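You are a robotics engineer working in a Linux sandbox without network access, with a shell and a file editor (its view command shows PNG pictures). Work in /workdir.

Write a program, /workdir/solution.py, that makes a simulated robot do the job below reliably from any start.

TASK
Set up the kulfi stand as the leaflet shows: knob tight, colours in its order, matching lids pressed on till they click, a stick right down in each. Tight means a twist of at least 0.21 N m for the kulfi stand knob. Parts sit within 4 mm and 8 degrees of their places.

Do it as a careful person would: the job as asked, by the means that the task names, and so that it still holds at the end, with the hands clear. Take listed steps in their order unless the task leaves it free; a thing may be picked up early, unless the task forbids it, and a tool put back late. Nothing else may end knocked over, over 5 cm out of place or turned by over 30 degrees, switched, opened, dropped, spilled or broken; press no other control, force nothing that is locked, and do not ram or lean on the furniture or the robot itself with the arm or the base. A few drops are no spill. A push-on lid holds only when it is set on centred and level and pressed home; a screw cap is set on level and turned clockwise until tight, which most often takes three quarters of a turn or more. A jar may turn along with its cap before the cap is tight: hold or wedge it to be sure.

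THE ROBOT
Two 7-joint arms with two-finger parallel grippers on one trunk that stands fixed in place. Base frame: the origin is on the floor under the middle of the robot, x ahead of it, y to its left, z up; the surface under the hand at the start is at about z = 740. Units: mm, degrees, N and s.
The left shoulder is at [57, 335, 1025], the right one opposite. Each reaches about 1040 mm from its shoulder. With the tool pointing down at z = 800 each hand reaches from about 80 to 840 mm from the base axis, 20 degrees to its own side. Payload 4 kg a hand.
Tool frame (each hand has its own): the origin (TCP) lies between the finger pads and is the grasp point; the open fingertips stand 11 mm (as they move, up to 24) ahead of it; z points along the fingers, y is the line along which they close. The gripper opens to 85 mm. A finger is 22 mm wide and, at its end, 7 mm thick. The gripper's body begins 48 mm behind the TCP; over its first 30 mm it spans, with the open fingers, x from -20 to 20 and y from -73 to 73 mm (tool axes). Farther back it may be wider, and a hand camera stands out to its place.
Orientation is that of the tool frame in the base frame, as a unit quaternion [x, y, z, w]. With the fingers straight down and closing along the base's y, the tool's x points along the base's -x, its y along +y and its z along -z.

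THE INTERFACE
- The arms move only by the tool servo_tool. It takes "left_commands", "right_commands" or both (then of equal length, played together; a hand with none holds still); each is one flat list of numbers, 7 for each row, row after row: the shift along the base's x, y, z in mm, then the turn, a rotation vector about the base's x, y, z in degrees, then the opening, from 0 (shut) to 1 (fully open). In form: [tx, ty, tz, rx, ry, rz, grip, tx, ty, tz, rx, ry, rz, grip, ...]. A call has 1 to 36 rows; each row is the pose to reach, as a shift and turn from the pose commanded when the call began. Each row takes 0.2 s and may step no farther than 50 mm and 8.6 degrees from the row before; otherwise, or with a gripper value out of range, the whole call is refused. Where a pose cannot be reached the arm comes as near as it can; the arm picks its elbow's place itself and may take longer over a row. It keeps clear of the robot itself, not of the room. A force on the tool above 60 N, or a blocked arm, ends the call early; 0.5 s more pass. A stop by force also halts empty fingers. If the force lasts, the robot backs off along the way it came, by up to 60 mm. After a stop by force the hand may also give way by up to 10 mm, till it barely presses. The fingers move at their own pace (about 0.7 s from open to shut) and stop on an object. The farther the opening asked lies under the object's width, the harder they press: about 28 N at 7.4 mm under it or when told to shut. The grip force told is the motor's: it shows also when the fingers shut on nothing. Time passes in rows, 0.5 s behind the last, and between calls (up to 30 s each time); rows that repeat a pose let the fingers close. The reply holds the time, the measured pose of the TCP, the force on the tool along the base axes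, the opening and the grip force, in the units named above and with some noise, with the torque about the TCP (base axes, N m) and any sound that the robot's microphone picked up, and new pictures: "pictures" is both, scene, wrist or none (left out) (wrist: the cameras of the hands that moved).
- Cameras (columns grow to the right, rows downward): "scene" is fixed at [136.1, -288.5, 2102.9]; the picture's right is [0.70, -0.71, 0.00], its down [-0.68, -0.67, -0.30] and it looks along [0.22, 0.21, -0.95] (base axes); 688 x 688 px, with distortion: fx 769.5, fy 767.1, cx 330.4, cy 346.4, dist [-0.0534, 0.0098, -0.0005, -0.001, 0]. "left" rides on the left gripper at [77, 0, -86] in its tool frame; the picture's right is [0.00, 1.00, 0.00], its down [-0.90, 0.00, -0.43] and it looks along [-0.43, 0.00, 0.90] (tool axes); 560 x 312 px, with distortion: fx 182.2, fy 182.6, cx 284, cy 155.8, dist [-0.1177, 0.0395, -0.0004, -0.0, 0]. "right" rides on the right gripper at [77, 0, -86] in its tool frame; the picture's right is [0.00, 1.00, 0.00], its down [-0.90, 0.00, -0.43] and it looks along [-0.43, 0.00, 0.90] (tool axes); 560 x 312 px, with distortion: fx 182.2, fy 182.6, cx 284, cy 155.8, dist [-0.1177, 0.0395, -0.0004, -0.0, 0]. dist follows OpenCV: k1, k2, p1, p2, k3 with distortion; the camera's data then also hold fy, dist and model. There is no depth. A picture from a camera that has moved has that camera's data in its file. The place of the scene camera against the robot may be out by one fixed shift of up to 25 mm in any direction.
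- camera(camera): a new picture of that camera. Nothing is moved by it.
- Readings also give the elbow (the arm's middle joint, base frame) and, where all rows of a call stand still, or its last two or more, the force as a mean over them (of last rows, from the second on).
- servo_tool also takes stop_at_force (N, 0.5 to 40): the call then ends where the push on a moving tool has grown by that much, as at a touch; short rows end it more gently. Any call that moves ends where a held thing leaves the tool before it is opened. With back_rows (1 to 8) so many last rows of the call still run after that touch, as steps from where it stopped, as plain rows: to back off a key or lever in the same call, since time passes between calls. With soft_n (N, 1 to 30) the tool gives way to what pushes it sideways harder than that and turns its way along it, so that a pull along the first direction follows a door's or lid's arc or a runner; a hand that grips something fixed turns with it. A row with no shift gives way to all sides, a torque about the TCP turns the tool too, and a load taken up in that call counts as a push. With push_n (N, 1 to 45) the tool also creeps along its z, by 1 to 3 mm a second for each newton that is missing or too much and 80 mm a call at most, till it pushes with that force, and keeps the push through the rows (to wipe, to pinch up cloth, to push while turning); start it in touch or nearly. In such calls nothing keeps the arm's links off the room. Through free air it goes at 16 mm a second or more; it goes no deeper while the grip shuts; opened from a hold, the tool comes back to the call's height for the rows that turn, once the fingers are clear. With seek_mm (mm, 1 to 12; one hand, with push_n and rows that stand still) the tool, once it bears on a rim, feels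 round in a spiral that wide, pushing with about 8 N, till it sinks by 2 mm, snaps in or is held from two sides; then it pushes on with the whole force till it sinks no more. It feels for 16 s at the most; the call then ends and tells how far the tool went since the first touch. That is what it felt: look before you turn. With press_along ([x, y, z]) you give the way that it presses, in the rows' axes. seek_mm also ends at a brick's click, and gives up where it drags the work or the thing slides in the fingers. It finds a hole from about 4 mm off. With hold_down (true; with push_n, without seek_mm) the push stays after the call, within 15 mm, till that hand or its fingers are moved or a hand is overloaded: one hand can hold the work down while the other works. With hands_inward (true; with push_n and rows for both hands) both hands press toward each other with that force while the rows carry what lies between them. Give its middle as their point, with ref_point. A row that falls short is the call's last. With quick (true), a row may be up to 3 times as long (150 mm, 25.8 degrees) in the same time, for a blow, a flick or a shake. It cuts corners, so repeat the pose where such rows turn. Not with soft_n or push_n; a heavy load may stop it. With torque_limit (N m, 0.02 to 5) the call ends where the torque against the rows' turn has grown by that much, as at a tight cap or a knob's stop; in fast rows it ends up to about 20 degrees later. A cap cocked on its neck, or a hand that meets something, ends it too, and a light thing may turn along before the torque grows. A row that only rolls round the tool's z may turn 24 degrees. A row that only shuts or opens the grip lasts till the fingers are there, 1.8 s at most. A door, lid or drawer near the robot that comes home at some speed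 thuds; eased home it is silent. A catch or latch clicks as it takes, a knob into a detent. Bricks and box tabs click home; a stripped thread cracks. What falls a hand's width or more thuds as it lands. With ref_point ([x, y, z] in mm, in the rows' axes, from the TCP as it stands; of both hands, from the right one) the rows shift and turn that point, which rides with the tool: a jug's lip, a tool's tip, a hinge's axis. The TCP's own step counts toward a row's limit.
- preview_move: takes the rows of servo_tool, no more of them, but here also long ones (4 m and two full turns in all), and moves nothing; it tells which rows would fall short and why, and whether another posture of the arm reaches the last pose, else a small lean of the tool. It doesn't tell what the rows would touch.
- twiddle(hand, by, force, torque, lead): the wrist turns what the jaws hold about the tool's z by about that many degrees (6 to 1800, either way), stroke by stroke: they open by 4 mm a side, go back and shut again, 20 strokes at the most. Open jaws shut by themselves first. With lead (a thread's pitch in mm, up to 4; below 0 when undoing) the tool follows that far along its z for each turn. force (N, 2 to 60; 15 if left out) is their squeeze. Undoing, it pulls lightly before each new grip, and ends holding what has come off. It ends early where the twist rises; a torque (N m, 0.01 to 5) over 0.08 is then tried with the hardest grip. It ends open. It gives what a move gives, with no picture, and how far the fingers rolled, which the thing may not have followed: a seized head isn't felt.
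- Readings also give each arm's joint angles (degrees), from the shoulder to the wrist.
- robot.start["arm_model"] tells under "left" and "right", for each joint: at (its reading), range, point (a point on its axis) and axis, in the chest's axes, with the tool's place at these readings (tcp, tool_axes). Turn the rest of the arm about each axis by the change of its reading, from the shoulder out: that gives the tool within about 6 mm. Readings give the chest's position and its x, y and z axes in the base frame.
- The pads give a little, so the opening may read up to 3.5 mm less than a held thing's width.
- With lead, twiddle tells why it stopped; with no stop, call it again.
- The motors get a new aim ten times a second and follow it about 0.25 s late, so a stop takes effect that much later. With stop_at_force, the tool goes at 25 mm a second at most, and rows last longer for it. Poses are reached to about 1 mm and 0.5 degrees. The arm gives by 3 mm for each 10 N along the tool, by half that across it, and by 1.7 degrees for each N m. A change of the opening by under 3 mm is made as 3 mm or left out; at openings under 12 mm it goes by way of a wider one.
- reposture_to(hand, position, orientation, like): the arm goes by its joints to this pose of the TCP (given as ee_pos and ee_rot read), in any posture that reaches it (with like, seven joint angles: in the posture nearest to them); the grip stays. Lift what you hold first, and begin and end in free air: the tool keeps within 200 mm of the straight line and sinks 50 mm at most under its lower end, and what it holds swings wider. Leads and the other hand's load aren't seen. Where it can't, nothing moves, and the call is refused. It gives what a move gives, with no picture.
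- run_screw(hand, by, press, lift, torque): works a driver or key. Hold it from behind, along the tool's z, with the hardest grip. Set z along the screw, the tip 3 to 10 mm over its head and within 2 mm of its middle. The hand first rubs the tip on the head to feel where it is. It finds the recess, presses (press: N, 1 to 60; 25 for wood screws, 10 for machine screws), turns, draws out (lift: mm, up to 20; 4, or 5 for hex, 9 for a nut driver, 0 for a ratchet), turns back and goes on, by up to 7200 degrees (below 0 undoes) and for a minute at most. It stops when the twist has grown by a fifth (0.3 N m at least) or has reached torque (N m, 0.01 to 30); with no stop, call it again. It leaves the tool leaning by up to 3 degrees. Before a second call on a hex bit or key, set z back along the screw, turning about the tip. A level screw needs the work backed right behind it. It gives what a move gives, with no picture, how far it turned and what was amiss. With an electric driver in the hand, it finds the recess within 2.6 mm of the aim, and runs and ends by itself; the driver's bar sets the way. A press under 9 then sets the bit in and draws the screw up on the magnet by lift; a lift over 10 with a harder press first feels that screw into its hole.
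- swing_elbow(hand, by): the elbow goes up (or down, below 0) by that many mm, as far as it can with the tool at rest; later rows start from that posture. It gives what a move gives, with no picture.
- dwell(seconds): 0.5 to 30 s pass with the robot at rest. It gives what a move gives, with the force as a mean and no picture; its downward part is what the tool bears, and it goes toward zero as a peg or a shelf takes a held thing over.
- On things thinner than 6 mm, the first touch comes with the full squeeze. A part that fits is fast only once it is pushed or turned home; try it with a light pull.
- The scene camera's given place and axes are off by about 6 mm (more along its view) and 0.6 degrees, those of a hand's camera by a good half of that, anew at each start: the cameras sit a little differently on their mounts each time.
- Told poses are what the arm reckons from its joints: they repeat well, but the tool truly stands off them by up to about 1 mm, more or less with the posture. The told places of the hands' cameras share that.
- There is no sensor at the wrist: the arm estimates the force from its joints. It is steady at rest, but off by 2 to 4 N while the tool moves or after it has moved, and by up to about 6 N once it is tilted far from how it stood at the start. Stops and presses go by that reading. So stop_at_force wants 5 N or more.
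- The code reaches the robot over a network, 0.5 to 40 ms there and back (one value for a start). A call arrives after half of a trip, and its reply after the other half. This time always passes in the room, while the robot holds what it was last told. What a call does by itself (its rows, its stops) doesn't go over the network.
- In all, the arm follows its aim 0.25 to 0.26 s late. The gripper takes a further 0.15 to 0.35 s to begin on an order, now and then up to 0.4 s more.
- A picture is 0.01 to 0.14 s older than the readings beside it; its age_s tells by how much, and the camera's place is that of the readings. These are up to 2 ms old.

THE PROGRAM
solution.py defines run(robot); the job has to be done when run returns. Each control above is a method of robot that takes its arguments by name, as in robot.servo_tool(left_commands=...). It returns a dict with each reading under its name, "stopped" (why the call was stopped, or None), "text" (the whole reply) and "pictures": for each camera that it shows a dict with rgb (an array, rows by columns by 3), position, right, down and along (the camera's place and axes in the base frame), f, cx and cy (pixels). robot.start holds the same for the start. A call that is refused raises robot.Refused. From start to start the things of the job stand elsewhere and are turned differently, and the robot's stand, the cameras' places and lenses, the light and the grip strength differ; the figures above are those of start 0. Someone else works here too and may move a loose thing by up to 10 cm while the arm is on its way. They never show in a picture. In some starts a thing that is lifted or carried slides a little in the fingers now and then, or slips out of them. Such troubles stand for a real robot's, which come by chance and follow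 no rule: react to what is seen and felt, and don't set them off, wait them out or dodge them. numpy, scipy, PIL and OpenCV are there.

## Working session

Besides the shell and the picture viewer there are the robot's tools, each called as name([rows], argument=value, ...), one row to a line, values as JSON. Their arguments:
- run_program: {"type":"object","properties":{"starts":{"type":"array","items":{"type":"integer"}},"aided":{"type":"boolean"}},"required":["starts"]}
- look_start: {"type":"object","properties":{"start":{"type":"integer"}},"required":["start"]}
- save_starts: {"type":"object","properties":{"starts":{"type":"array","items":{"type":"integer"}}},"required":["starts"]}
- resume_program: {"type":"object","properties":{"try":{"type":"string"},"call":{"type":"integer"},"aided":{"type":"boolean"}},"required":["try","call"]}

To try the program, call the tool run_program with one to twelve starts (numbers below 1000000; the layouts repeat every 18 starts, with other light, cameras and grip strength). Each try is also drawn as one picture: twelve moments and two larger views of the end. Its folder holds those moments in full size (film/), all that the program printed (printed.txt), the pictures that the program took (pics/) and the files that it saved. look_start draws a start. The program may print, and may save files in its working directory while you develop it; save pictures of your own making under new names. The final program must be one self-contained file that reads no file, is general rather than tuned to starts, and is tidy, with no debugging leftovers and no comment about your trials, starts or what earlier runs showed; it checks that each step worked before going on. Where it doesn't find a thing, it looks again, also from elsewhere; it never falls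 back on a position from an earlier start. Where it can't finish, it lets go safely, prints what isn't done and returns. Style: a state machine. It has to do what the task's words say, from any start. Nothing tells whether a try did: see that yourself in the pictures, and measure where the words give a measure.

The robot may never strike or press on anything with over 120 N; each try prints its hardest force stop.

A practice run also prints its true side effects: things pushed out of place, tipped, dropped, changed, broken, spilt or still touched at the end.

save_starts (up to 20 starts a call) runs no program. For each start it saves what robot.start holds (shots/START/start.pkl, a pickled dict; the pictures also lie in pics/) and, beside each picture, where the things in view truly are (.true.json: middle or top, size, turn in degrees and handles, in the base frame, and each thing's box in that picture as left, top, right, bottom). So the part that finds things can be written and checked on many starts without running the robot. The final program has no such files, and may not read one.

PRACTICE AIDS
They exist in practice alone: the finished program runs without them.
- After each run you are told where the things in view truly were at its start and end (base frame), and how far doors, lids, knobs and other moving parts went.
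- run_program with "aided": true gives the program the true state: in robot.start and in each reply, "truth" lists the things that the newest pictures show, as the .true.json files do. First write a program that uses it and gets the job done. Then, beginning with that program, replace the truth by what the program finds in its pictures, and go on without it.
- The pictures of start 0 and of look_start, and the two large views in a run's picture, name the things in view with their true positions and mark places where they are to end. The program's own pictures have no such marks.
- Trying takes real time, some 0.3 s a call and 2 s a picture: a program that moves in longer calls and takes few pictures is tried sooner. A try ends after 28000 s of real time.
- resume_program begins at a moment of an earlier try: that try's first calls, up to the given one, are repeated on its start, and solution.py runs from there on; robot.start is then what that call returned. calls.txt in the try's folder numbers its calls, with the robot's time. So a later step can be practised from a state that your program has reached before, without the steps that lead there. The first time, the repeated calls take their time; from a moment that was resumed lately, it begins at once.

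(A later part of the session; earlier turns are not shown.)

View /workdir/runs/021_start23/film.png

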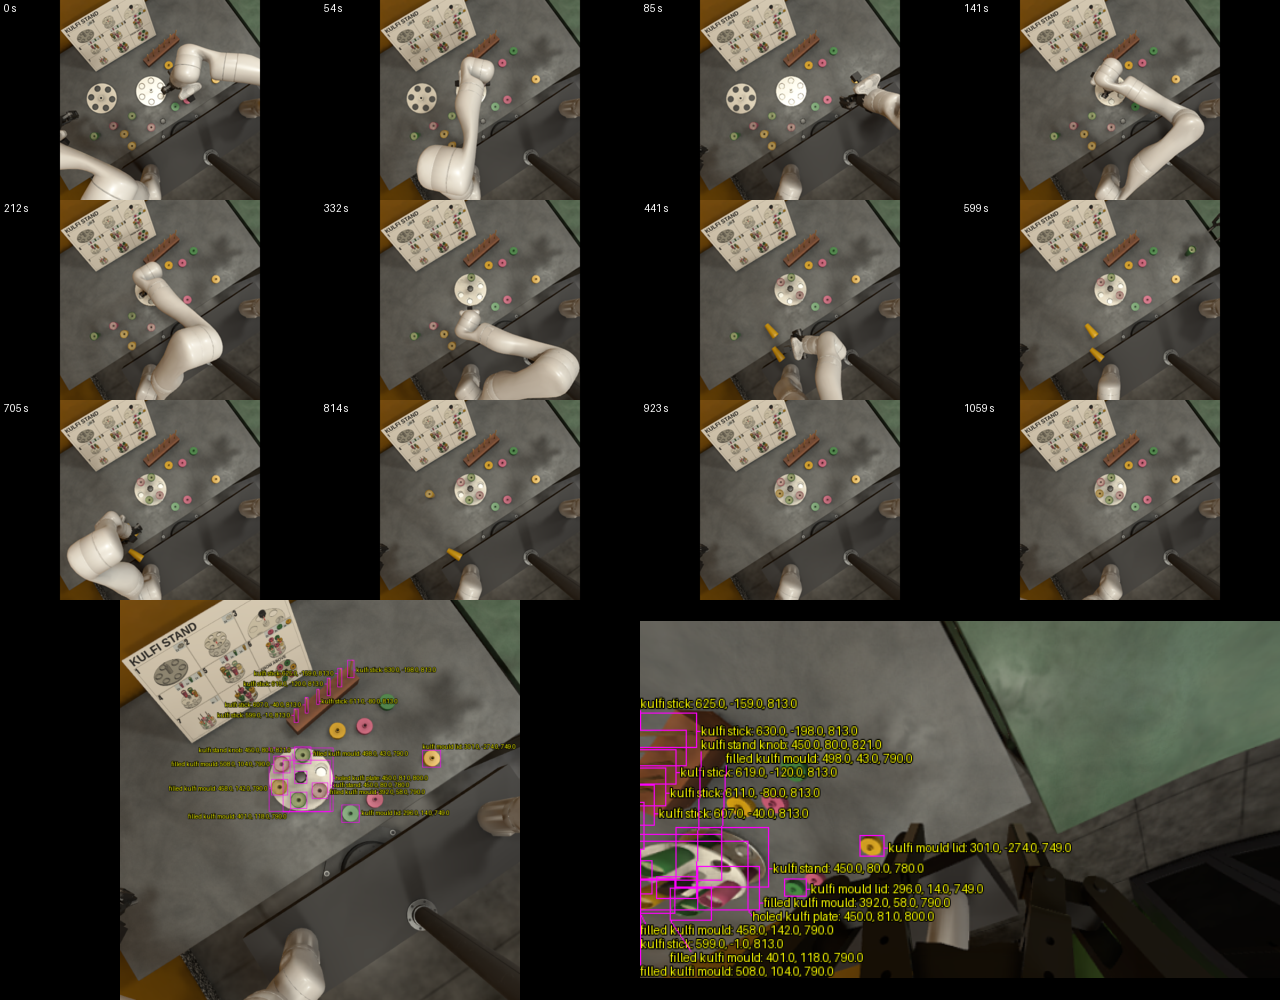

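```bash
cd /workdir; cut -c1-240 runs/021_start23/notes.txt | grep -v "locate \|built \|stand \| hold \|check \|rack \|shut\|grasp\|stroke\|PREVIEW\|out of reach\|made out\|refined" | awk '$1>595 && $1<900' ; grep -n "out of reach" runs/021_start23/notes.txt | wc -l
```

```text
 625.5 #380 FOUND mould green READY match 0.59 middle [ 389.81 -419.72  782.5 ] yaw 0.00 tilt 0.00 None TRUE [390.0, -420.0, 782.0] tilt 0 d [-0.2  0.3  0.5]
 625.5 #380 guesses mould yellow last [318. 296. 758.] [(0.77, [318.0, 296.0, 760.0]), (0.59, [190.0, 338.0, 767.0]), (0.48, [224.0, 345.0, 793.0]), (0.45, [213.0, 372.0, 761.0]), (0.36, [214.0, 344.0, 740.0]), (0.36, [344.0, 300.0, 740.0])
 647.5 #391 FOUND mould yellow ASTRAY match 0.74 middle [318.08 296.54 758.57] yaw -171.86 tilt 85.55 None TRUE [318.0, 297.0, 758.0] tilt 84 d [ 0.1 -0.5  0.6]
 647.5 #391 guesses mould yellow last [189. 337. 759.] [(0.59, [190.0, 338.0, 767.0]), (0.52, [190.0, 332.0, 778.0]), (0.48, [224.0, 344.0, 795.0]), (0.42, [214.0, 372.0, 767.0]), (0.36, [214.0, 344.0, 740.0]), (0.29, [159.0, 330.0, 740.0])
 659.2 #400 FOUND mould yellow ASTRAY match 0.71 middle [189.9  344.38 759.05] yaw -158.72 tilt 86.40 None TRUE [189.0, 345.0, 757.0] tilt 85 d [ 0.9 -0.6  2. ]
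 659.2 #400 STATE FETCH 5 MB 321 cpu 70.31
 666.5 #403 plan mould green READY to 4 cost 3.85 right lean 0 heading -10.00 from [ 389.81 -419.72  740.  ] holdlean 0.00
 674.6 #408 lift [ 10.68   0.   102.06]
 676.8 #409 STATE PLACE 5 MB 321 cpu 71.36
 688.5 #417 set down mould left -0.19 err [-0.81 -0.12] F [-1.1  1.5  2.8] True
 691.0 #419 STATE CHECK_MOULD 5 MB 321 cpu 71.63
 691.0 #420 STATE FETCH 6 MB 321 cpu 71.67
 696.0 #422 plan mould yellow ASTRAY to ASIDE cost 6.75 left lean -20 heading 10.00 from [360.02 302.54 755.27] holdlean -105.54
 706.5 #426 lift [118.41   0.   102.01]
 709.1 #427 STATE SET_ASIDE 6 MB 321 cpu 72.61
 709.1 #428 aside mould Pose(place=array([402.49, 356.96, 767.73]), heading=np.float64(-80.0), lean=np.float64(-21.543534635091135)) tilt -84.00
 716.9 #431 aside left 0.07
 724.1 #434 STATE UNFOLD 6 MB 321 cpu 72.76
 727.5 #436 STATE SURVEY 6 MB 321 cpu 72.77
 741.5 #447 STATE HUNT 6 MB 321 cpu 74.20
 741.5 #447 guesses mould yellow last [409. 319. 758.] [(0.8, [409.0, 319.0, 760.0]), (0.54, [191.0, 345.0, 767.0]), (0.49, [402.0, 312.0, 809.0]), (0.42, [217.0, 347.0, 800.0]), (0.42, [411.0, 290.0, 740.0]), (0.37, [218.0, 359.0, 740.0]),
 755.5 #459 FOUND mould yellow ASTRAY match 0.82 middle [409.8  318.99 758.31] yaw 97.75 tilt 85.09 None TRUE [410.0, 319.0, 758.0] tilt 84 d [-0.2 -0.   0.3]
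 755.5 #459 guesses mould yellow last [190. 344. 759.] [(0.53, [190.0, 344.0, 758.0]), (0.39, [223.0, 354.0, 796.0]), (0.3, [210.0, 377.0, 803.0]), (0.29, [224.0, 277.0, 862.0]), (0.37, [218.0, 359.0, 740.0]), (0.24, [189.0, 340.0, 740.0]),
 772.9 #473 FOUND mould yellow ASTRAY match 0.70 middle [192.88 348.14 758.64] yaw -153.15 tilt 85.67 None TRUE [193.0, 348.0, 757.0] tilt 85 d [-0.1  0.1  1.6]
 772.9 #473 STATE FETCH 6 MB 321 cpu 84.20
 772.9 #474 plan mould yellow ASTRAY to ASIDE cost -5.08 left lean -45 heading 100.00 from [415.51 277.03 754.67] holdlean 40.08
 790.7 #479 lift [  0.     0.   102.02]
 792.9 #480 STATE SET_ASIDE 6 MB 321 cpu 85.55
 792.9 #481 aside mould Pose(place=array([547.35, 276.26, 825.49]), heading=np.float64(60.0), lean=np.float64(40.08165624582588)) tilt 0.00
 801.6 #484 aside left 0.41
 807.3 #487 STATE UNFOLD 6 MB 321 cpu 85.68
 813.5 #489 STATE SURVEY 6 MB 321 cpu 85.69
 827.5 #500 STATE HUNT 6 MB 321 cpu 86.85
 827.5 #500 guesses mould yellow last [549. 280. 783.] [(0.83, [548.0, 284.0, 783.0]), (0.62, [199.0, 349.0, 762.0]), (0.49, [184.0, 319.0, 789.0]), (0.47, [186.0, 319.0, 789.0]), (0.95, [549.0, 283.0, 740.0]), (0.29, [227.0, 367.0, 740.0])
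 838.4 #505   ! {'heard': 'thud, thud'}
 847.1 #511 FOUND mould yellow READY match 0.68 middle [550.62 286.   782.5 ] yaw 0.00 tilt 0.00 None TRUE [547.0, 282.0, 782.0] tilt 0 d [3.6 4.  0.5]
 847.1 #511 guesses mould yellow last [193. 348. 759.] [(0.6, [199.0, 351.0, 766.0]), (0.49, [183.0, 319.0, 789.0]), (0.44, [218.0, 338.0, 794.0]), (0.18, [198.0, -185.0, 858.0]), (0.29, [227.0, 367.0, 740.0]), (0.25, [194.0, 342.0, 740.0])
 878.6 #538 PRINT a mould is not in sight
 878.6 #538 STATE FETCH 6 MB 321 cpu 97.36
 886.8 #541 plan mould yellow READY to 5 cost 2.20 left lean 0 heading -10.00 from [550.62 286.   740.  ] holdlean 0.00
 895.5 #546 lift [  0.     0.   102.04]
 897.6 #547 STATE PLACE 6 MB 321 cpu 97.63
57
```

```bash
cd /workdir; cut -c1-250 runs/021_start24/notes.txt | grep -v "locate \|stand \| hold \|check \|rack \|shut\|grasp\|stroke\|PREVIEW\|out of reach\|made out\|refined\|STATE \(UNFOLD\|SURVEY\|FETCH\|PLACE\)\| lift " | awk '$1>270 && $1<1210'
```

```text
 279.3 #147   STOP stopped in row 7 (right hand): the held thing left the tool; the commanded pose is now the measured one
 280.8 #148 PRINT FETCH: the mould slipped out of the fingers
 280.8 #148 STATE SET_ASIDE 3 MB 318 cpu 13.50
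 303.8 #161 STATE HUNT 3 MB 318 cpu 14.47
 303.8 #161 guesses mould green last [499.  51. 881.] [(0.67, [485.0, 16.0, 783.0]), (0.67, [485.0, 16.0, 783.0]), (0.44, [487.0, 4.0, 840.0]), (0.1, [283.0, -452.0, 865.0]), (0.46, [494.0, 1.0, 740.0]), (0.21, [478.0, 26.0, 740.0]), (0.55, [499.0, 5
 317.5 #170 FOUND mould green ASTRAY match 0.67 middle [484.88  15.11 781.81] yaw -54.59 tilt 36.82 None TRUE [485.0, 16.0, 782.0] tilt 37 d [-0.1 -0.9 -0.2]
 325.7 #172 plan mould green ASTRAY to ASIDE cost -5.28 right lean 45 heading 130.00 from [470.12  35.87 747.79] holdlean 8.27
 339.7 #178 STATE SET_ASIDE 3 MB 318 cpu 22.94
 339.7 #179 aside mould Pose(place=array([ 503.11, -459.83,  828.2 ]), heading=np.float64(-20.0), lean=np.float64(8.26900503197598)) tilt 0.00
 349.5 #183 aside left 0.50
 371.4 #198 STATE HUNT 3 MB 318 cpu 24.06
 371.4 #198 guesses mould green last [ 504. -460.  783.] [(0.64, [502.0, -465.0, 784.0]), (0.49, [494.0, -441.0, 841.0]), (0.43, [504.0, -485.0, 772.0]), (0.23, [488.0, -366.0, 880.0]), (0.76, [502.0, -465.0, 740.0]), (0.13, [495.0, -432.0, 740.0]), 
 411.2 #221 FOUND mould green READY match 0.58 middle [ 501.3  -465.36  782.5 ] yaw 0.00 tilt 0.00 None TRUE [502.0, -463.0, 782.0] tilt 0 d [-0.7 -2.4  0.5]
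 411.2 #222 plan mould yellow READY to 5 cost 1.52 right lean 0 heading 40.00 from [355.1 -76.  740. ] holdlean 0.00
 430.8 #234 SPOIL [ 2.83 -5.29  0.  ]
 434.5 #237 set down mould left 46.84 err [-0.04 -0.28] F [ 0.2 -0.2 -0.3] True
 441.7 #238   ! {'the right tool went since the first touch': [-3.3, 5.2, -47.6]}
 441.7 #238   STOP stopped in row 3 (right hand): it sank and bears again, or is held from two sides; the commanded pose is now the measured one
 441.7 #238 seek [-3.54  5.02 -0.96] 70.0]
 443.0 #239 after seek -1.06
 445.4 #241 STATE CHECK_MOULD 3 MB 318 cpu 33.06
 445.4 #242 built mould 5 match 0.89 sup 0.91 g -0.05 off [-0.53  0.98  0.  ] [567.11 -13.29 748.  ]
 445.4 #243 plan mould green READY to 1 cost 1.69 right lean 0 heading 50.00 from [400.1 150.  740. ] holdlean 0.00
 467.3 #257 set down mould left 0.33 err [-0.17  0.35] F [0.5 0.7 1.2] True
 469.5 #259 STATE CHECK_MOULD 4 MB 318 cpu 34.83
 469.5 #260 built mould 1 match 0.77 sup 0.81 g 0.00 off [-0.36 -0.09  0.  ] [ 614.85 -109.88  748.  ]
 469.5 #261 plan mould yellow READY to 2 cost 2.09 right lean 10 heading 40.00 from [445.1 218.  740. ] holdlean 10.00
 491.9 #275 set down mould left 0.21 err [0.05 0.31] F [1.3 0.5 1.2] True
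 494.2 #277 STATE CHECK_MOULD 5 MB 318 cpu 36.17
 494.2 #278 built mould 2 match 0.96 sup 0.93 g 0.09 off [-0.34 -0.29  0.  ] [ 558.96 -137.79  748.  ]
 494.2 #279 plan mould green READY to 4 cost 2.13 right lean 0 heading -20.00 from [ 501.3  -465.36  740.  ] holdlean 0.00
 516.1 #293 set down mould left 0.35 err [0.09 0.26] F [-0.2  1.1  0.3] True
 518.5 #295 STATE CHECK_MOULD 6 MB 318 cpu 36.93
 518.5 #296 built mould 4 match 0.81 sup 0.84 g -0.09 off [-0.52  0.09  0.  ] [511.39 -41.73 748.  ]
 522.3 #298 plan mould pink READY to 3 cost 3.21 left lean 0 heading -20.00 from [378.1 236.  740. ] holdlean 0.00
 543.1 #312 set down mould left -0.08 err [ 0.02 -0.04] F [-1.7  0.1  1. ] True
 545.5 #314 STATE CHECK_MOULD 7 MB 318 cpu 37.52
 545.5 #315 built mould 3 match 0.96 sup 0.91 g 0.20 off [-0.38 -0.52  0.  ] [ 507.32 -103.05  748.  ]
 550.9 #317 plan lid yellow READY to 5 cost 2.94 right lean 0 heading 0.00 from [ 536.1 -263.   740. ] holdlean 0.00
 565.1 #328 built mould 5 match 0.81 sup 1.00 g 0.20 off [ 0.64 -0.82  0.  ] [567.46 -13.7  748.  ]
 570.6 #333 set down lid left 2.21 err [-0.37  0.92] F [ 0.5 -0.8  1. ] True
 572.7 #334 press False [566.3 -14.4 848.3] 49.30
 575.1 #336 STATE PRESS_LID 8 MB 318 cpu 39.28
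 575.1 #337 built lid 5 match 0.60 sup 0.88 g 0.20 off [-0.77 -0.49  0.  ] [566.06 -13.37 823.  ]
 581.4 #342   ! {'heard': 'snap'}
 581.4 #342 press home True 2.17
 582.7 #344 plan lid green READY to 1 cost 2.81 right lean 5 heading 30.00 from [ 533.1 -340.   740. ] holdlean 5.00
 596.8 #355 built mould 1 match 0.80 sup 0.86 g 0.14 off [ 0.14 -1.44  0.  ] [ 615.04 -110.35  748.  ]
 599.5 #358 SPOIL [-2.46  0.45  0.  ]
 602.1 #360 set down lid left 2.45 err [0.15 0.1 ] F [1.3 0.4 1.3] True
 604.2 #361   ! {'heard': 'snap'}
 604.2 #361 press True [ 613.  -111.9  848. ] 49.30
 606.6 #363 STATE PRESS_LID 9 MB 318 cpu 40.61
 606.6 #364 plan lid green READY to 4 cost 2.40 right lean -5 heading 70.00 from [ 401.1 -193.   740. ] holdlean -5.00
 620.0 #375 built mould 4 match 0.99 sup 1.00 g 0.22 off [ 0.38 -1.2   0.  ] [511.77 -41.84 748.  ]
 628.0 #382 set down lid left 1.46 err [0.82 0.2 ] F [0.2 0.5 0.8] True
 630.1 #383   ! {'heard': 'snap'}
 630.1 #383 press True [512.2 -41.6 848. ] 47.50
 632.7 #385 STATE PRESS_LID 10 MB 318 cpu 41.79
 632.7 #386 plan lid yellow READY to 2 cost 3.24 right lean -10 heading -10.00 from [ 398.1 -401.   740. ] holdlean -10.00
 647.5 #397 built mould 2 match 0.88 sup 0.95 g -0.03 off [ 1.35 -1.06  0.  ] [ 560.81 -137.72  748.  ]
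 650.4 #400 SPOIL [-0.89 -1.79  0.  ]
 654.4 #403 set down lid left 4.84 err [0.73 0.91] F [0.4 0.4 1.4] True
 671.5 #404   ! {'the right tool went since the first touch': [-2.5, 0.5, -3.5]}
 671.5 #404 seek [-2.37  1.41  1.34] 73.9, -62.4, 92.9, 11.2]
 672.8 #405 after seek 0.84
 674.9 #406 press False [ 561.  -139.   850.3] 48.00
 677.1 #408 STATE PRESS_LID 11 MB 318 cpu 42.58
 677.1 #409 built lid 2 match 0.70 sup 0.79 g 0.25 off [-2.02 -4.37  0.  ] [ 557.44 -141.03  823.  ]
 681.0 #413   ! {'heard': 'snap'}
 681.0 #413 press home True 2.07
 682.4 #415 plan lid pink READY to 0 cost 3.88 right lean -5 heading 10.00 from [ 446.1 -293.   740. ] holdlean -5.00
 693.1 #423   ! {'heard': 'thud'}
 693.5 #425   STOP stopped in row 1 (right hand): the held thing left the tool; the commanded pose is now the measured one
 694.8 #426 PRINT PLACE: the lid slipped out of the fingers
 694.8 #426 STATE SET_ASIDE 12 MB 318 cpu 43.19
 718.7 #439 STATE HUNT 12 MB 318 cpu 43.92
 718.7 #439 guesses lid pink last [ 512. -291.  858.] [(0.85, [499.0, -311.0, 748.0]), (0.83, [498.0, -311.0, 748.0]), (0.46, [499.0, -298.0, 771.0]), (0.33, [349.0, -276.0, 754.0]), (0.92, [500.0, -312.0, 740.0]), (0.02, [480.0, -284.0, 740.0]), (0.
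 741.8 #451 FOUND lid pink READY match 0.87 middle [ 498.39 -311.6   745.5 ] yaw 0.00 tilt 0.00 None TRUE [559.0, -141.0, 834.0] tilt 0 d [ -60.6 -170.6  -88.5]
 741.8 #452 plan lid pink READY to 0 cost 3.57 right lean 0 heading 0.00 from [ 498.39 -311.6   740.  ] holdlean 0.00
 760.1 #463 built mould 0 match 0.99 sup 1.00 g 0.26 off [ 0.5  -0.59  0.  ] [619.75 -52.03 748.  ]
 765.7 #468 set down lid left 2.17 err [ 0.15 -0.08] F [0.4 0.7 2.3] True
 767.8 #469   ! {'heard': 'snap'}
 767.8 #469 press True [618.4 -51.4 847.7] 49.30
 770.2 #471 STATE PRESS_LID 12 MB 318 cpu 49.94
 770.2 #472 plan lid pink READY to 3 cost 3.78 right lean -10 heading 10.00 from [ 348.1 -279.   740. ] holdlean -10.00
 785.6 #483 built mould 3 match 1.00 sup 0.94 g 0.10 off [-0.63  0.46  0.  ] [ 507.74 -106.48  748.  ]
 791.1 #488 set down lid left 2.32 err [-0.15  0.42] F [0.7 0.  2. ] True
 793.2 #489   ! {'heard': 'snap'}
 793.2 #489 press True [ 507.7 -109.3  850.3] 47.50
 795.6 #491 STATE PRESS_LID 13 MB 318 cpu 50.52
 795.6 #492 plan stick cane READY to 0 cost 1.20 right lean 5 heading 10.00 from [ 675.62 -221.2   748.  ] holdlean 5.00
 809.1 #502 tip [-1.61 -0.29 -0.15] world [ 617.24 -188.95  901.51] TRUE [618.0, -189.0, 967.0] tilt 1 d [-0.8  0.1 -0.5]
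 811.1 #504 built lid 0 match 0.94 sup 1.00 g -0.03 off [-0.58 -0.2   0.  ] [618.66 -51.63 823.  ]
 813.5 #507 built lid 0 match 0.98 sup 1.00 g -0.17 off [-2.25 -0.32  0.  ] [616.99 -51.75 823.  ]
 819.3 #509 set down stick left -0.08 err [1.08 1.03] F [-0.4  0.5  0.8] True
 821.7 #511 STATE PUSH_STICK 14 MB 318 cpu 52.23
 825.7 #515 push stick -1.99
 827.0 #517 plan stick cane READY to 5 cost 1.28 right lean 5 heading 10.00 from [ 686.34 -258.42  748.  ] holdlean 5.00
 839.2 #527 tip [-1.02 -0.55 -0.09] world [ 643.22 -188.47  901.9 ] TRUE [646.0, -188.0, 967.0] tilt 1 d [-2.8 -0.5 -0.1]
 841.5 #529 built lid 5 match 0.92 sup 1.00 g -0.10 off [ 0.74 -0.15  0.  ] [568.23 -17.45 823.  ]
 844.0 #532 built lid 5 match 0.61 sup 1.00 g -0.29 off [-0.86  0.46  0.  ] [566.63 -16.84 823.  ]
 844.0 #532 SPOIL [3.   0.04 0.  ]
 849.8 #534 set down stick left 0.00 err [0.05 0.27] F [-0.2  0.7  0.3] True
 852.1 #536 STATE PUSH_STICK 15 MB 318 cpu 53.65
 856.1 #540 push stick -2.19
 857.4 #542 plan stick cane READY to 1 cost 1.71 right lean 5 heading 10.00 from [ 697.   -297.14  748.  ] holdlean 5.00
 870.0 #552 tip [-1.9  -0.53 -0.17] world [ 628.07 -207.19  902.01] TRUE [629.0, -207.0, 967.0] tilt 0 d [-0.9 -0.2  0. ]
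 871.9 #554 built lid 1 match 0.99 sup 1.00 g -0.14 off [ 0.17 -0.26  0.  ] [ 615.73 -113.59  823.  ]
 874.3 #557 built lid 1 match 0.98 sup 1.00 g -0.35 off [-1.67  0.26  0.  ] [ 613.89 -113.06  823.  ]
 880.1 #559 set down stick left -0.19 err [1.21 0.53] F [-0.1  0.4  1.4] True
 882.5 #561 STATE PUSH_STICK 16 MB 318 cpu 54.81
 886.9 #565 push stick -1.99
 888.2 #567 plan stick cane READY to 4 cost 1.98 right lean 10 heading 10.00 from [ 707.89 -335.18  748.  ] holdlean 10.00
 900.2 #577 tip [ 0.57 -1.13  0.1 ] world [ 633.97 -206.33  901.89] TRUE [636.0, -206.0, 954.0] tilt 3 d [-2.  -0.3 12.9]
 902.9 #579 built lid 4 match 0.74 sup 1.00 g -0.01 off [-1.01  0.55  0.  ] [511.04 -44.5  823.  ]
 905.3 #582 built lid 4 match 0.97 sup 1.00 g -0.22 off [-0.09  2.14  0.  ] [511.96 -42.91 823.  ]
 905.3 #582 SPOIL [0.53 1.93 0.  ]
 908.9 #585 set down stick left 82.19 err [1.34 0.71] F [ 0.5  0.7 -0.4] True
 926.0 #586   ! {'the right tool went since the first touch': [-1.3, -4.0, -1.8]}
 926.0 #586 seek [ 0.24 -3.49 80.09]  7.2, 85.6, 0.7, 58.1, -23.3]
 933.1 #589 after seek -7.31
 935.7 #591 STATE PUSH_STICK 17 MB 318 cpu 55.88
 939.9 #595 push stick -7.59
 941.2 #596 PRINT PUSH_STICK: the stick is not right down
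 941.2 #596 STATE SET_ASIDE 17 MB 318 cpu 55.94
 959.0 #609 STATE HUNT 17 MB 318 cpu 56.62
 959.0 #609 guesses stick cane last [512. -45. 822.] [(0.55, [500.0, -13.0, 744.0]), (0.49, [492.0, -20.0, 744.0]), (0.35, [340.0, 529.0, 799.0]), (0.17, [641.0, -43.0, 767.0]), (0.55, [512.0, -45.0, 760.0])]
1008.9 #641 FOUND stick cane ASTRAY match 0.55 middle [499.25 -12.4  742.7 ] yaw -140.27 tilt 90.00 None TRUE [499.0, -13.0, 743.0] tilt 90 d [ 0.3  0.6 -0.3]
1012.8 #643 plan stick cane READY to 4 cost 3.06 right lean 10 heading 0.00 from [ 718.46 -375.04  748.  ] holdlean 10.00
1024.6 #653 tip [ 1.36 -0.08  0.23] world [ 641.16 -225.63  901.39] TRUE [641.0, -225.0, 950.0] tilt 2 d [ 0.2 -0.6 16.4]
1027.3 #655 built lid 4 match 0.71 sup 1.00 g -0.03 off [0.29 0.81 0.  ] [512.35 -44.   823.  ]
1029.8 #658 built lid 4 match 0.98 sup 1.00 g -0.32 off [-1.75  1.28  0.  ] [510.31 -43.53 823.  ]
1032.0 #660 set down stick left 86.98 err [1.87 0.71] F [ 0.   0.  -0.1] True
1049.3 #661   ! {'the right tool went since the first touch': [-1.4, -2.2, -2.5]}
1049.3 #661 seek [ 2.27 -0.99 82.18] 3.3, 84.1, 20.5, 61.4, -49.6]
1056.6 #664 after seek -6.52
1059.0 #666 STATE PUSH_STICK 17 MB 318 cpu 63.56
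1063.1 #670 push stick -7.89
1064.4 #671 PRINT PUSH_STICK: the stick is not right down
1064.4 #671 STATE SET_ASIDE 17 MB 318 cpu 63.63
1089.8 #684 STATE HUNT 17 MB 318 cpu 64.40
1089.8 #684 guesses stick cane last [513. -45. 823.] [(0.57, [501.0, -12.0, 743.0]), (0.31, [334.0, 542.0, 797.0]), (0.2, [567.0, 2.0, 743.0]), (0.16, [590.0, -32.0, 836.0]), (0.55, [513.0, -45.0, 760.0])]
1126.6 #705 FOUND stick cane ASTRAY match 0.75 middle [498.7  -14.09 742.7 ] yaw 40.21 tilt 90.00 None TRUE [499.0, -13.0, 743.0] tilt 90 d [-0.3 -1.1 -0.3]
1126.6 #705 guesses stick cane last [499. -12. 743.] [(0.55, [476.0, -48.0, 809.0]), (0.3, [332.0, 547.0, 788.0]), (0.18, [567.0, 3.0, 743.0]), (0.18, [591.0, -28.0, 837.0]), (0.55, [499.0, -12.0, 760.0])]
1178.3 #737 FOUND stick cane ASTRAY match 0.51 middle [478.09 -46.33 822.29] yaw 0.21 tilt 25.64 None TRUE [499.0, -13.0, 743.0] tilt 90 d [-20.9 -33.3  79.3]
1187.4 #739 plan stick cane ASTRAY to 2 cost -5.95 right lean -15 heading 0.00 from [449.97 -46.43 763.69] holdlean 10.64
1197.9 #745 PRINT FETCH: the stick could not be taken
1197.9 #745 STATE SET_ASIDE 17 MB 318 cpu 81.65
```

```bash
cd /workdir; cut -c1-250 runs/021_start25/notes.txt | grep -v "locate \|stand \| hold \|check \|rack \|shut\|grasp\|stroke\|made out\|refined\|STATE \(UNFOLD\|SURVEY\|FETCH\|PLACE\)\| lift " | awk '$1>310 && $1<890' | grep -v "PREVIEW\|out of reach" ; grep "PREVIEW\|out of reach" runs/021_start25/notes.txt | awk '$1>740 && $1<760' | cut -c1-250 | head -12
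```

```text
 317.9 #179   STOP stopped in row 7 (left hand): the held thing left the tool; the commanded pose is now the measured one
 319.7 #180 PRINT FETCH: the mould slipped out of the fingers
 319.7 #180 STATE SET_ASIDE 5 MB 322 cpu 14.41
 341.0 #194 STATE HUNT 5 MB 322 cpu 15.47
 341.0 #194 guesses mould yellow last [519. 340. 868.] [(0.79, [540.0, 335.0, 760.0]), (0.53, [560.0, 339.0, 789.0]), (0.42, [552.0, 344.0, 760.0]), (0.25, [332.0, 201.0, 861.0]), (0.39, [558.0, 340.0, 740.0]), (0.36, [513.0, 326.0, 740.0]), (0.55, [
 360.1 #205 FOUND mould yellow ASTRAY match 0.86 middle [539.94 335.56 758.28] yaw 21.21 tilt 85.02 None TRUE [541.0, 336.0, 758.0] tilt 84 d [-1.1 -0.4  0.3]
 360.1 #206 plan mould green READY to 1 cost 3.28 left lean 15 heading -70.00 from [438.07 268.   740.  ] holdlean 15.00
 387.2 #221 set down mould left -0.55 err [0.64 0.26] F [-1.2 -0.5  1.1] True
 389.6 #223 STATE CHECK_MOULD 5 MB 322 cpu 22.21
 389.6 #224 built mould 1 match 0.97 sup 0.94 g -0.05 off [0.18 0.5  0.  ] [673.67  -9.86 748.  ]
 389.6 #225 plan mould green READY to 4 cost 2.76 left lean 0 heading 10.00 from [565.07 417.   740.  ] holdlean 0.00
 412.9 #239 set down mould left 0.32 err [ 0.47 -0.14] F [-0.6 -0.7  1.5] True
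 415.4 #241 STATE CHECK_MOULD 6 MB 322 cpu 23.52
 415.4 #242 built mould 4 match 0.70 sup 0.73 g -0.09 off [-1.07 -0.78  0.  ] [575.35  65.67 748.  ]
 415.4 #243 plan mould yellow ASTRAY to ASIDE cost -4.91 left lean -25 heading 20.00 from [500.47 320.24 754.59] holdlean 60.02
 428.5 #248 STATE SET_ASIDE 7 MB 322 cpu 24.45
 428.5 #249 aside mould Pose(place=array([682.1 , 255.04, 825.41]), heading=np.float64(60.0), lean=np.float64(60.02285456290292)) tilt 0.00
 437.3 #252 aside left 0.19
 461.3 #268 STATE HUNT 7 MB 322 cpu 25.48
 461.3 #268 guesses mould yellow last [685. 260. 783.] [(0.9, [688.0, 259.0, 784.0]), (0.59, [674.0, 239.0, 842.0]), (0.57, [701.0, 276.0, 783.0]), (0.23, [329.0, 182.0, 886.0]), (0.97, [690.0, 259.0, 740.0]), (0.26, [361.0, 573.0, 740.0]), (0.55, [6
 478.8 #278 FOUND mould yellow READY match 0.80 middle [687.66 258.64 782.5 ] yaw 0.00 tilt 0.00 None TRUE [688.0, 259.0, 782.0] tilt 0 d [-0.3 -0.4  0.5]
 478.8 #279 plan mould yellow READY to 2 cost 1.96 left lean 10 heading -10.00 from [687.66 258.64 740.  ] holdlean 10.00
 501.6 #293 set down mould left 0.06 err [0.43 0.04] F [-0.2 -0.3  2.6] True
 503.8 #295 STATE CHECK_MOULD 7 MB 322 cpu 30.91
 503.8 #296 built mould 2 match 0.97 sup 0.84 g -0.06 off [-0.32 -0.08  0.  ] [615.83 -33.09 748.  ]
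 503.8 #297 plan lid yellow READY to 5 cost 2.47 left lean 10 heading 0.00 from [ 573.07 -115.    740.  ] holdlean 10.00
 517.9 #308 built mould 5 match 0.99 sup 1.00 g 0.03 off [-0.95  0.14  0.  ] [633.45  89.78 748.  ]
 523.5 #313 set down lid left 2.06 err [ 0.67 -0.68] F [0.5 0.4 0.6] True
 525.6 #314   ! {'heard': 'snap'}
 525.6 #314 press True [630.5  90.4 849.9] 47.50
 528.1 #316 STATE PRESS_LID 8 MB 322 cpu 32.55
 528.1 #317 plan lid pink READY to 0 cost 3.91 left lean 15 heading -50.00 from [ 472.07 -200.    740.  ] holdlean 15.00
 543.2 #328 built mould 0 match 0.87 sup 1.00 g 0.21 off [-0.34 -0.59  0.  ] [682.6   50.49 748.  ]
 548.8 #333 set down lid left 2.02 err [0.76 0.41] F [-2.  -0.5  4.3] True
 550.9 #334   ! {'heard': 'snap'}
 550.9 #334 press True [680.5  55.1 849.4] 47.50
 553.5 #336 STATE PRESS_LID 9 MB 322 cpu 33.85
 558.0 #338 plan lid pink READY to 3 cost 4.13 right lean 0 heading 10.00 from [ 571.07 -227.    740.  ] holdlean 0.00
 573.0 #349 built mould 3 match 0.96 sup 1.00 g 0.17 off [1.76 0.05 0.  ] [569.36   5.6  748.  ]
 578.5 #354 set down lid left 1.99 err [ 0.59 -0.49] F [0.3 0.5 3.1] True
 581.3 #355   ! {'heard': 'snap'}
 581.3 #355 press True [570.    4.9 850.7] 48.10
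 584.5 #357 STATE PRESS_LID 10 MB 322 cpu 34.98
 584.5 #358 plan lid yellow READY to 2 cost 3.68 right lean 0 heading 10.00 from [ 484.07 -275.    740.  ] holdlean 0.00
 600.1 #369 built mould 2 match 1.00 sup 1.00 g 0.06 off [1.53 0.55 0.  ] [617.68 -32.47 748.  ]
 609.6 #376 set down lid left 3.30 err [0.47 0.52] F [-0.7 -0.1  3.2] True
 612.5 #377   ! {'heard': 'snap'}
 612.5 #377 press True [615.9 -32.  850.1] 48.30
 615.6 #379 STATE PRESS_LID 11 MB 322 cpu 35.94
 615.6 #380 plan lid green READY to 1 cost 3.92 right lean 15 heading 100.00 from [ 458.07 -117.    740.  ] holdlean 15.00
 630.7 #391 built mould 1 match 0.97 sup 1.00 g 0.12 off [1.64 0.41 0.  ] [675.46  -9.84 748.  ]
 637.8 #397 set down lid left 1.73 err [ 0.07 -0.02] F [1.4 0.3 1.7] True
 639.9 #398 press False [673.2 -14.7 851.5] 48.30
 642.1 #400 STATE PRESS_LID 12 MB 322 cpu 36.68
 642.1 #401 built lid 1 match 0.98 sup 0.93 g -0.02 off [ 0.12 -1.58  0.  ] [673.95 -11.84 823.  ]
 649.0 #406   ! {'heard': 'snap'}
 649.0 #406 press home True 2.87
 650.3 #408 plan lid green READY to 4 cost 3.49 right lean 10 heading 20.00 from [ 615.07 -324.    740.  ] holdlean 10.00
 663.9 #418   ! {'heard': 'thud'}
 663.9 #418   STOP stopped in row 6 (right hand): the held thing left the tool; the commanded pose is now the measured one
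 665.4 #419 PRINT PLACE: the lid slipped out of the fingers
 665.4 #419 STATE SET_ASIDE 13 MB 322 cpu 37.09
 683.7 #432 STATE HUNT 13 MB 322 cpu 37.80
 683.7 #432 guesses lid green last [ 579. -188.  881.] [(0.76, [603.0, -153.0, 746.0]), (0.32, [600.0, -143.0, 779.0]), (0.16, [848.0, 28.0, 764.0]), (0.15, [333.0, -558.0, 819.0]), (0.92, [604.0, -153.0, 740.0]), (0.26, [874.0, 29.0, 740.0]), (0.55,
 702.5 #443 FOUND lid green READY match 0.78 middle [ 604.25 -152.42  745.5 ] yaw 0.00 tilt 0.00 None TRUE [617.0, -33.0, 833.0] tilt 0 d [ -12.8 -119.4  -87.5]
 702.5 #444 plan lid green READY to 4 cost 2.53 right lean 5 heading 40.00 from [ 604.25 -152.42  740.  ] holdlean 5.00
 716.1 #455 built mould 4 match 0.99 sup 1.00 g 0.30 off [0.12 0.52 0.  ] [577.52  66.64 748.  ]
 721.7 #460 set down lid left 1.91 err [-0.26 -0.22] F [-0.1 -1.4  3.7] True
 724.6 #461   ! {'heard': 'snap'}
 724.6 #461 press True [576.7  65.7 851.3] 48.90
 727.7 #463 STATE PRESS_LID 13 MB 322 cpu 43.47
 727.7 #464 plan stick cane READY to 0 cost 3.56 right lean 20 heading 20.00 from [ 695.26 -133.75  748.  ] holdlean 20.00
 740.0 #474 tip [-2.59  0.34 -0.95] world [637.1  -95.12 901.61] TRUE [638.0, -94.0, 967.0] tilt 0 d [-0.9 -1.1 -0.4]
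 741.7 #476 built lid 0 match 0.98 sup 1.00 g 0.00 off [1.5  1.97 0.  ] [685.12  52.29 823.  ]
 744.6 #479 built lid 0 match 0.72 sup 1.00 g 0.01 off [0.17 0.67 0.  ] [683.79  50.98 823.  ]
 750.3 #481 set down stick left -0.11 err [0.9  0.37] F [ 1.4 -0.3  2.3] True
 752.7 #483 STATE PUSH_STICK 14 MB 322 cpu 44.85
 752.7 #495 PRINT PUSH_STICK: no pose is within reach
 752.7 #495 STATE SET_ASIDE 14 MB 322 cpu 45.24
 774.2 #508 STATE HUNT 14 MB 322 cpu 46.12
 774.2 #508 guesses stick cane last [684.  51. 829.] [(0.4, [393.0, 583.0, 803.0]), (0.35, [672.0, 24.0, 889.0]), (0.34, [375.0, 554.0, 751.0]), (0.24, [671.0, 107.0, 794.0]), (0.55, [684.0, 51.0, 760.0])]
 805.7 #528 PRINT a stick is not in sight
 811.7 #530 plan stick cane READY to 0 cost 4.56 right lean 20 heading 20.00 from [ 714.57 -168.49  748.  ] holdlean 20.00
 824.2 #540 tip [-2.53  0.17 -0.92] world [647.06 -92.06 902.5 ] TRUE [647.0, -92.0, 967.0] tilt 1 d [ 0.1 -0.1  0.5]
 825.9 #542 built lid 0 match 0.99 sup 1.00 g 0.06 off [1.74 1.71 0.  ] [685.12  52.38 823.  ]
 828.7 #545 built lid 0 match 0.81 sup 1.00 g 0.06 off [4.59 0.47 0.  ] [687.98  51.13 823.  ]
 832.7 #548 set down stick left 78.17 err [ 1.69 -0.73] F [1.5 0.1 4. ] True
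 849.8 #549   ! {'the right tool went since the first touch': [0.8, 0.1, -0.6]}
 849.8 #549 seek [ 1.99  0.27 77.47] 9, 9.9, 53.0, -8.1, 58.8, 1.9]
 851.2 #550 after seek 77.37
 853.8 #554 tip NOT SEEN world [594.62 -82.58 902.04] TRUE [588.0, -86.0, 968.0] tilt 6 d [ 6.6  3.4 -1. ]
 855.6 #556 built lid 0 match 0.98 sup 1.00 g -0.01 off [1.15 0.86 0.  ] [684.53  51.53 823.  ]
 858.2 #559 built lid 0 match 0.72 sup 1.00 g 0.05 off [ 0.04 -0.19  0.  ] [683.43  50.47 823.  ]
 862.3 #562 set down stick left 70.27 err [ 0.65 -0.47] F [ 1.  -1.7  3.3] True
 876.7 #563   ! {'the right tool went since the first touch': [2.4, -6.6, -43.0]}
 876.7 #563   STOP stopped in row 3 (right hand): it sank and bears again, or is held from two sides; the commanded pose is now the measured one
 876.7 #563 seek [ 3.65 -6.77 27.27] .0, -200.0]
 878.1 #564 after seek 26.07
 880.5 #566 STATE PUSH_STICK 14 MB 322 cpu 52.46
 880.5 #578 PRINT PUSH_STICK: no pose is within reach
 880.5 #578 STATE SET_ASIDE 14 MB 322 cpu 52.87
 752.7 #484   PREVIEW right hand would fall short: row 4, 5, 6, 7, 8 (row 4: joint 4 at its end (1 is at the shoulder); short by 7.0 mm and 4.0 degrees; no clear posture reaches the last pose from here; it does with the tool turned by [7.0, -13.0, 0.
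 752.7 #484 out of reach right 44.65 Pose(place=array([684.44,  51.2 , 918.89]), heading=np.float64(30.0), lean=np.float64(0.0))
 752.7 #485   PREVIEW right hand would fall short: row 4, 5, 6, 7, 8 (row 4: joint 4 at its end (1 is at the shoulder); short by 7.0 mm and 9.0 degrees; no clear posture reaches the last pose from here; it does with the tool turned by [4.0, -14.0, 0.
 752.7 #485 out of reach right 45.00 Pose(place=array([684.44,  51.2 , 918.89]), heading=np.float64(60.0), lean=np.float64(0.0))
 752.7 #486   PREVIEW right hand would fall short: row 4, 5, 6, 7, 8 (row 4: joint 4 at its end (1 is at the shoulder); short by 6.0 mm and 6.0 degrees; no clear posture reaches the last pose from here; it does with the tool turned by [11.0, -11.0, 0
 752.7 #486 out of reach right 45.01 Pose(place=array([684.44,  51.2 , 918.89]), heading=np.float64(0.0), lean=np.float64(0.0))
 752.7 #487   PREVIEW right hand would fall short: row 4, 5, 6, 7, 8 (row 4: joint 4 at its end (1 is at the shoulder); short by 9.0 mm and 16.0 degrees; no clear posture reaches the last pose from here; it does with the tool turned by [11.0, -11.0, 
 752.7 #487 out of reach right 45.45 Pose(place=array([684.44,  51.2 , 918.89]), heading=np.float64(90.0), lean=np.float64(0.0))
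 752.7 #488   PREVIEW right hand would fall short: row 4, 5, 6, 7, 8 (row 4: joint 4 at its end (1 is at the shoulder); short by 8.0 mm and 16.0 degrees; no clear posture reaches the last pose from here; it does with the tool turned by [4.0, -14.0, 0
 752.7 #488 out of reach right 45.48 Pose(place=array([684.44,  51.2 , 918.89]), heading=np.float64(-30.0), lean=np.float64(0.0))
 752.7 #489   PREVIEW right hand would fall short: row 3, 4, 5, 6, 7, 8 (row 3: joint 4 at its end (1 is at the shoulder); short by 4.0 mm and 11.0 degrees; no clear posture reaches the last pose from here; it does with the tool turned by [7.0, -13.0
 752.7 #489 out of reach right 46.01 Pose(place=array([684.44,  51.2 , 918.89]), heading=np.float64(120.0), lean=np.float64(0.0))
```

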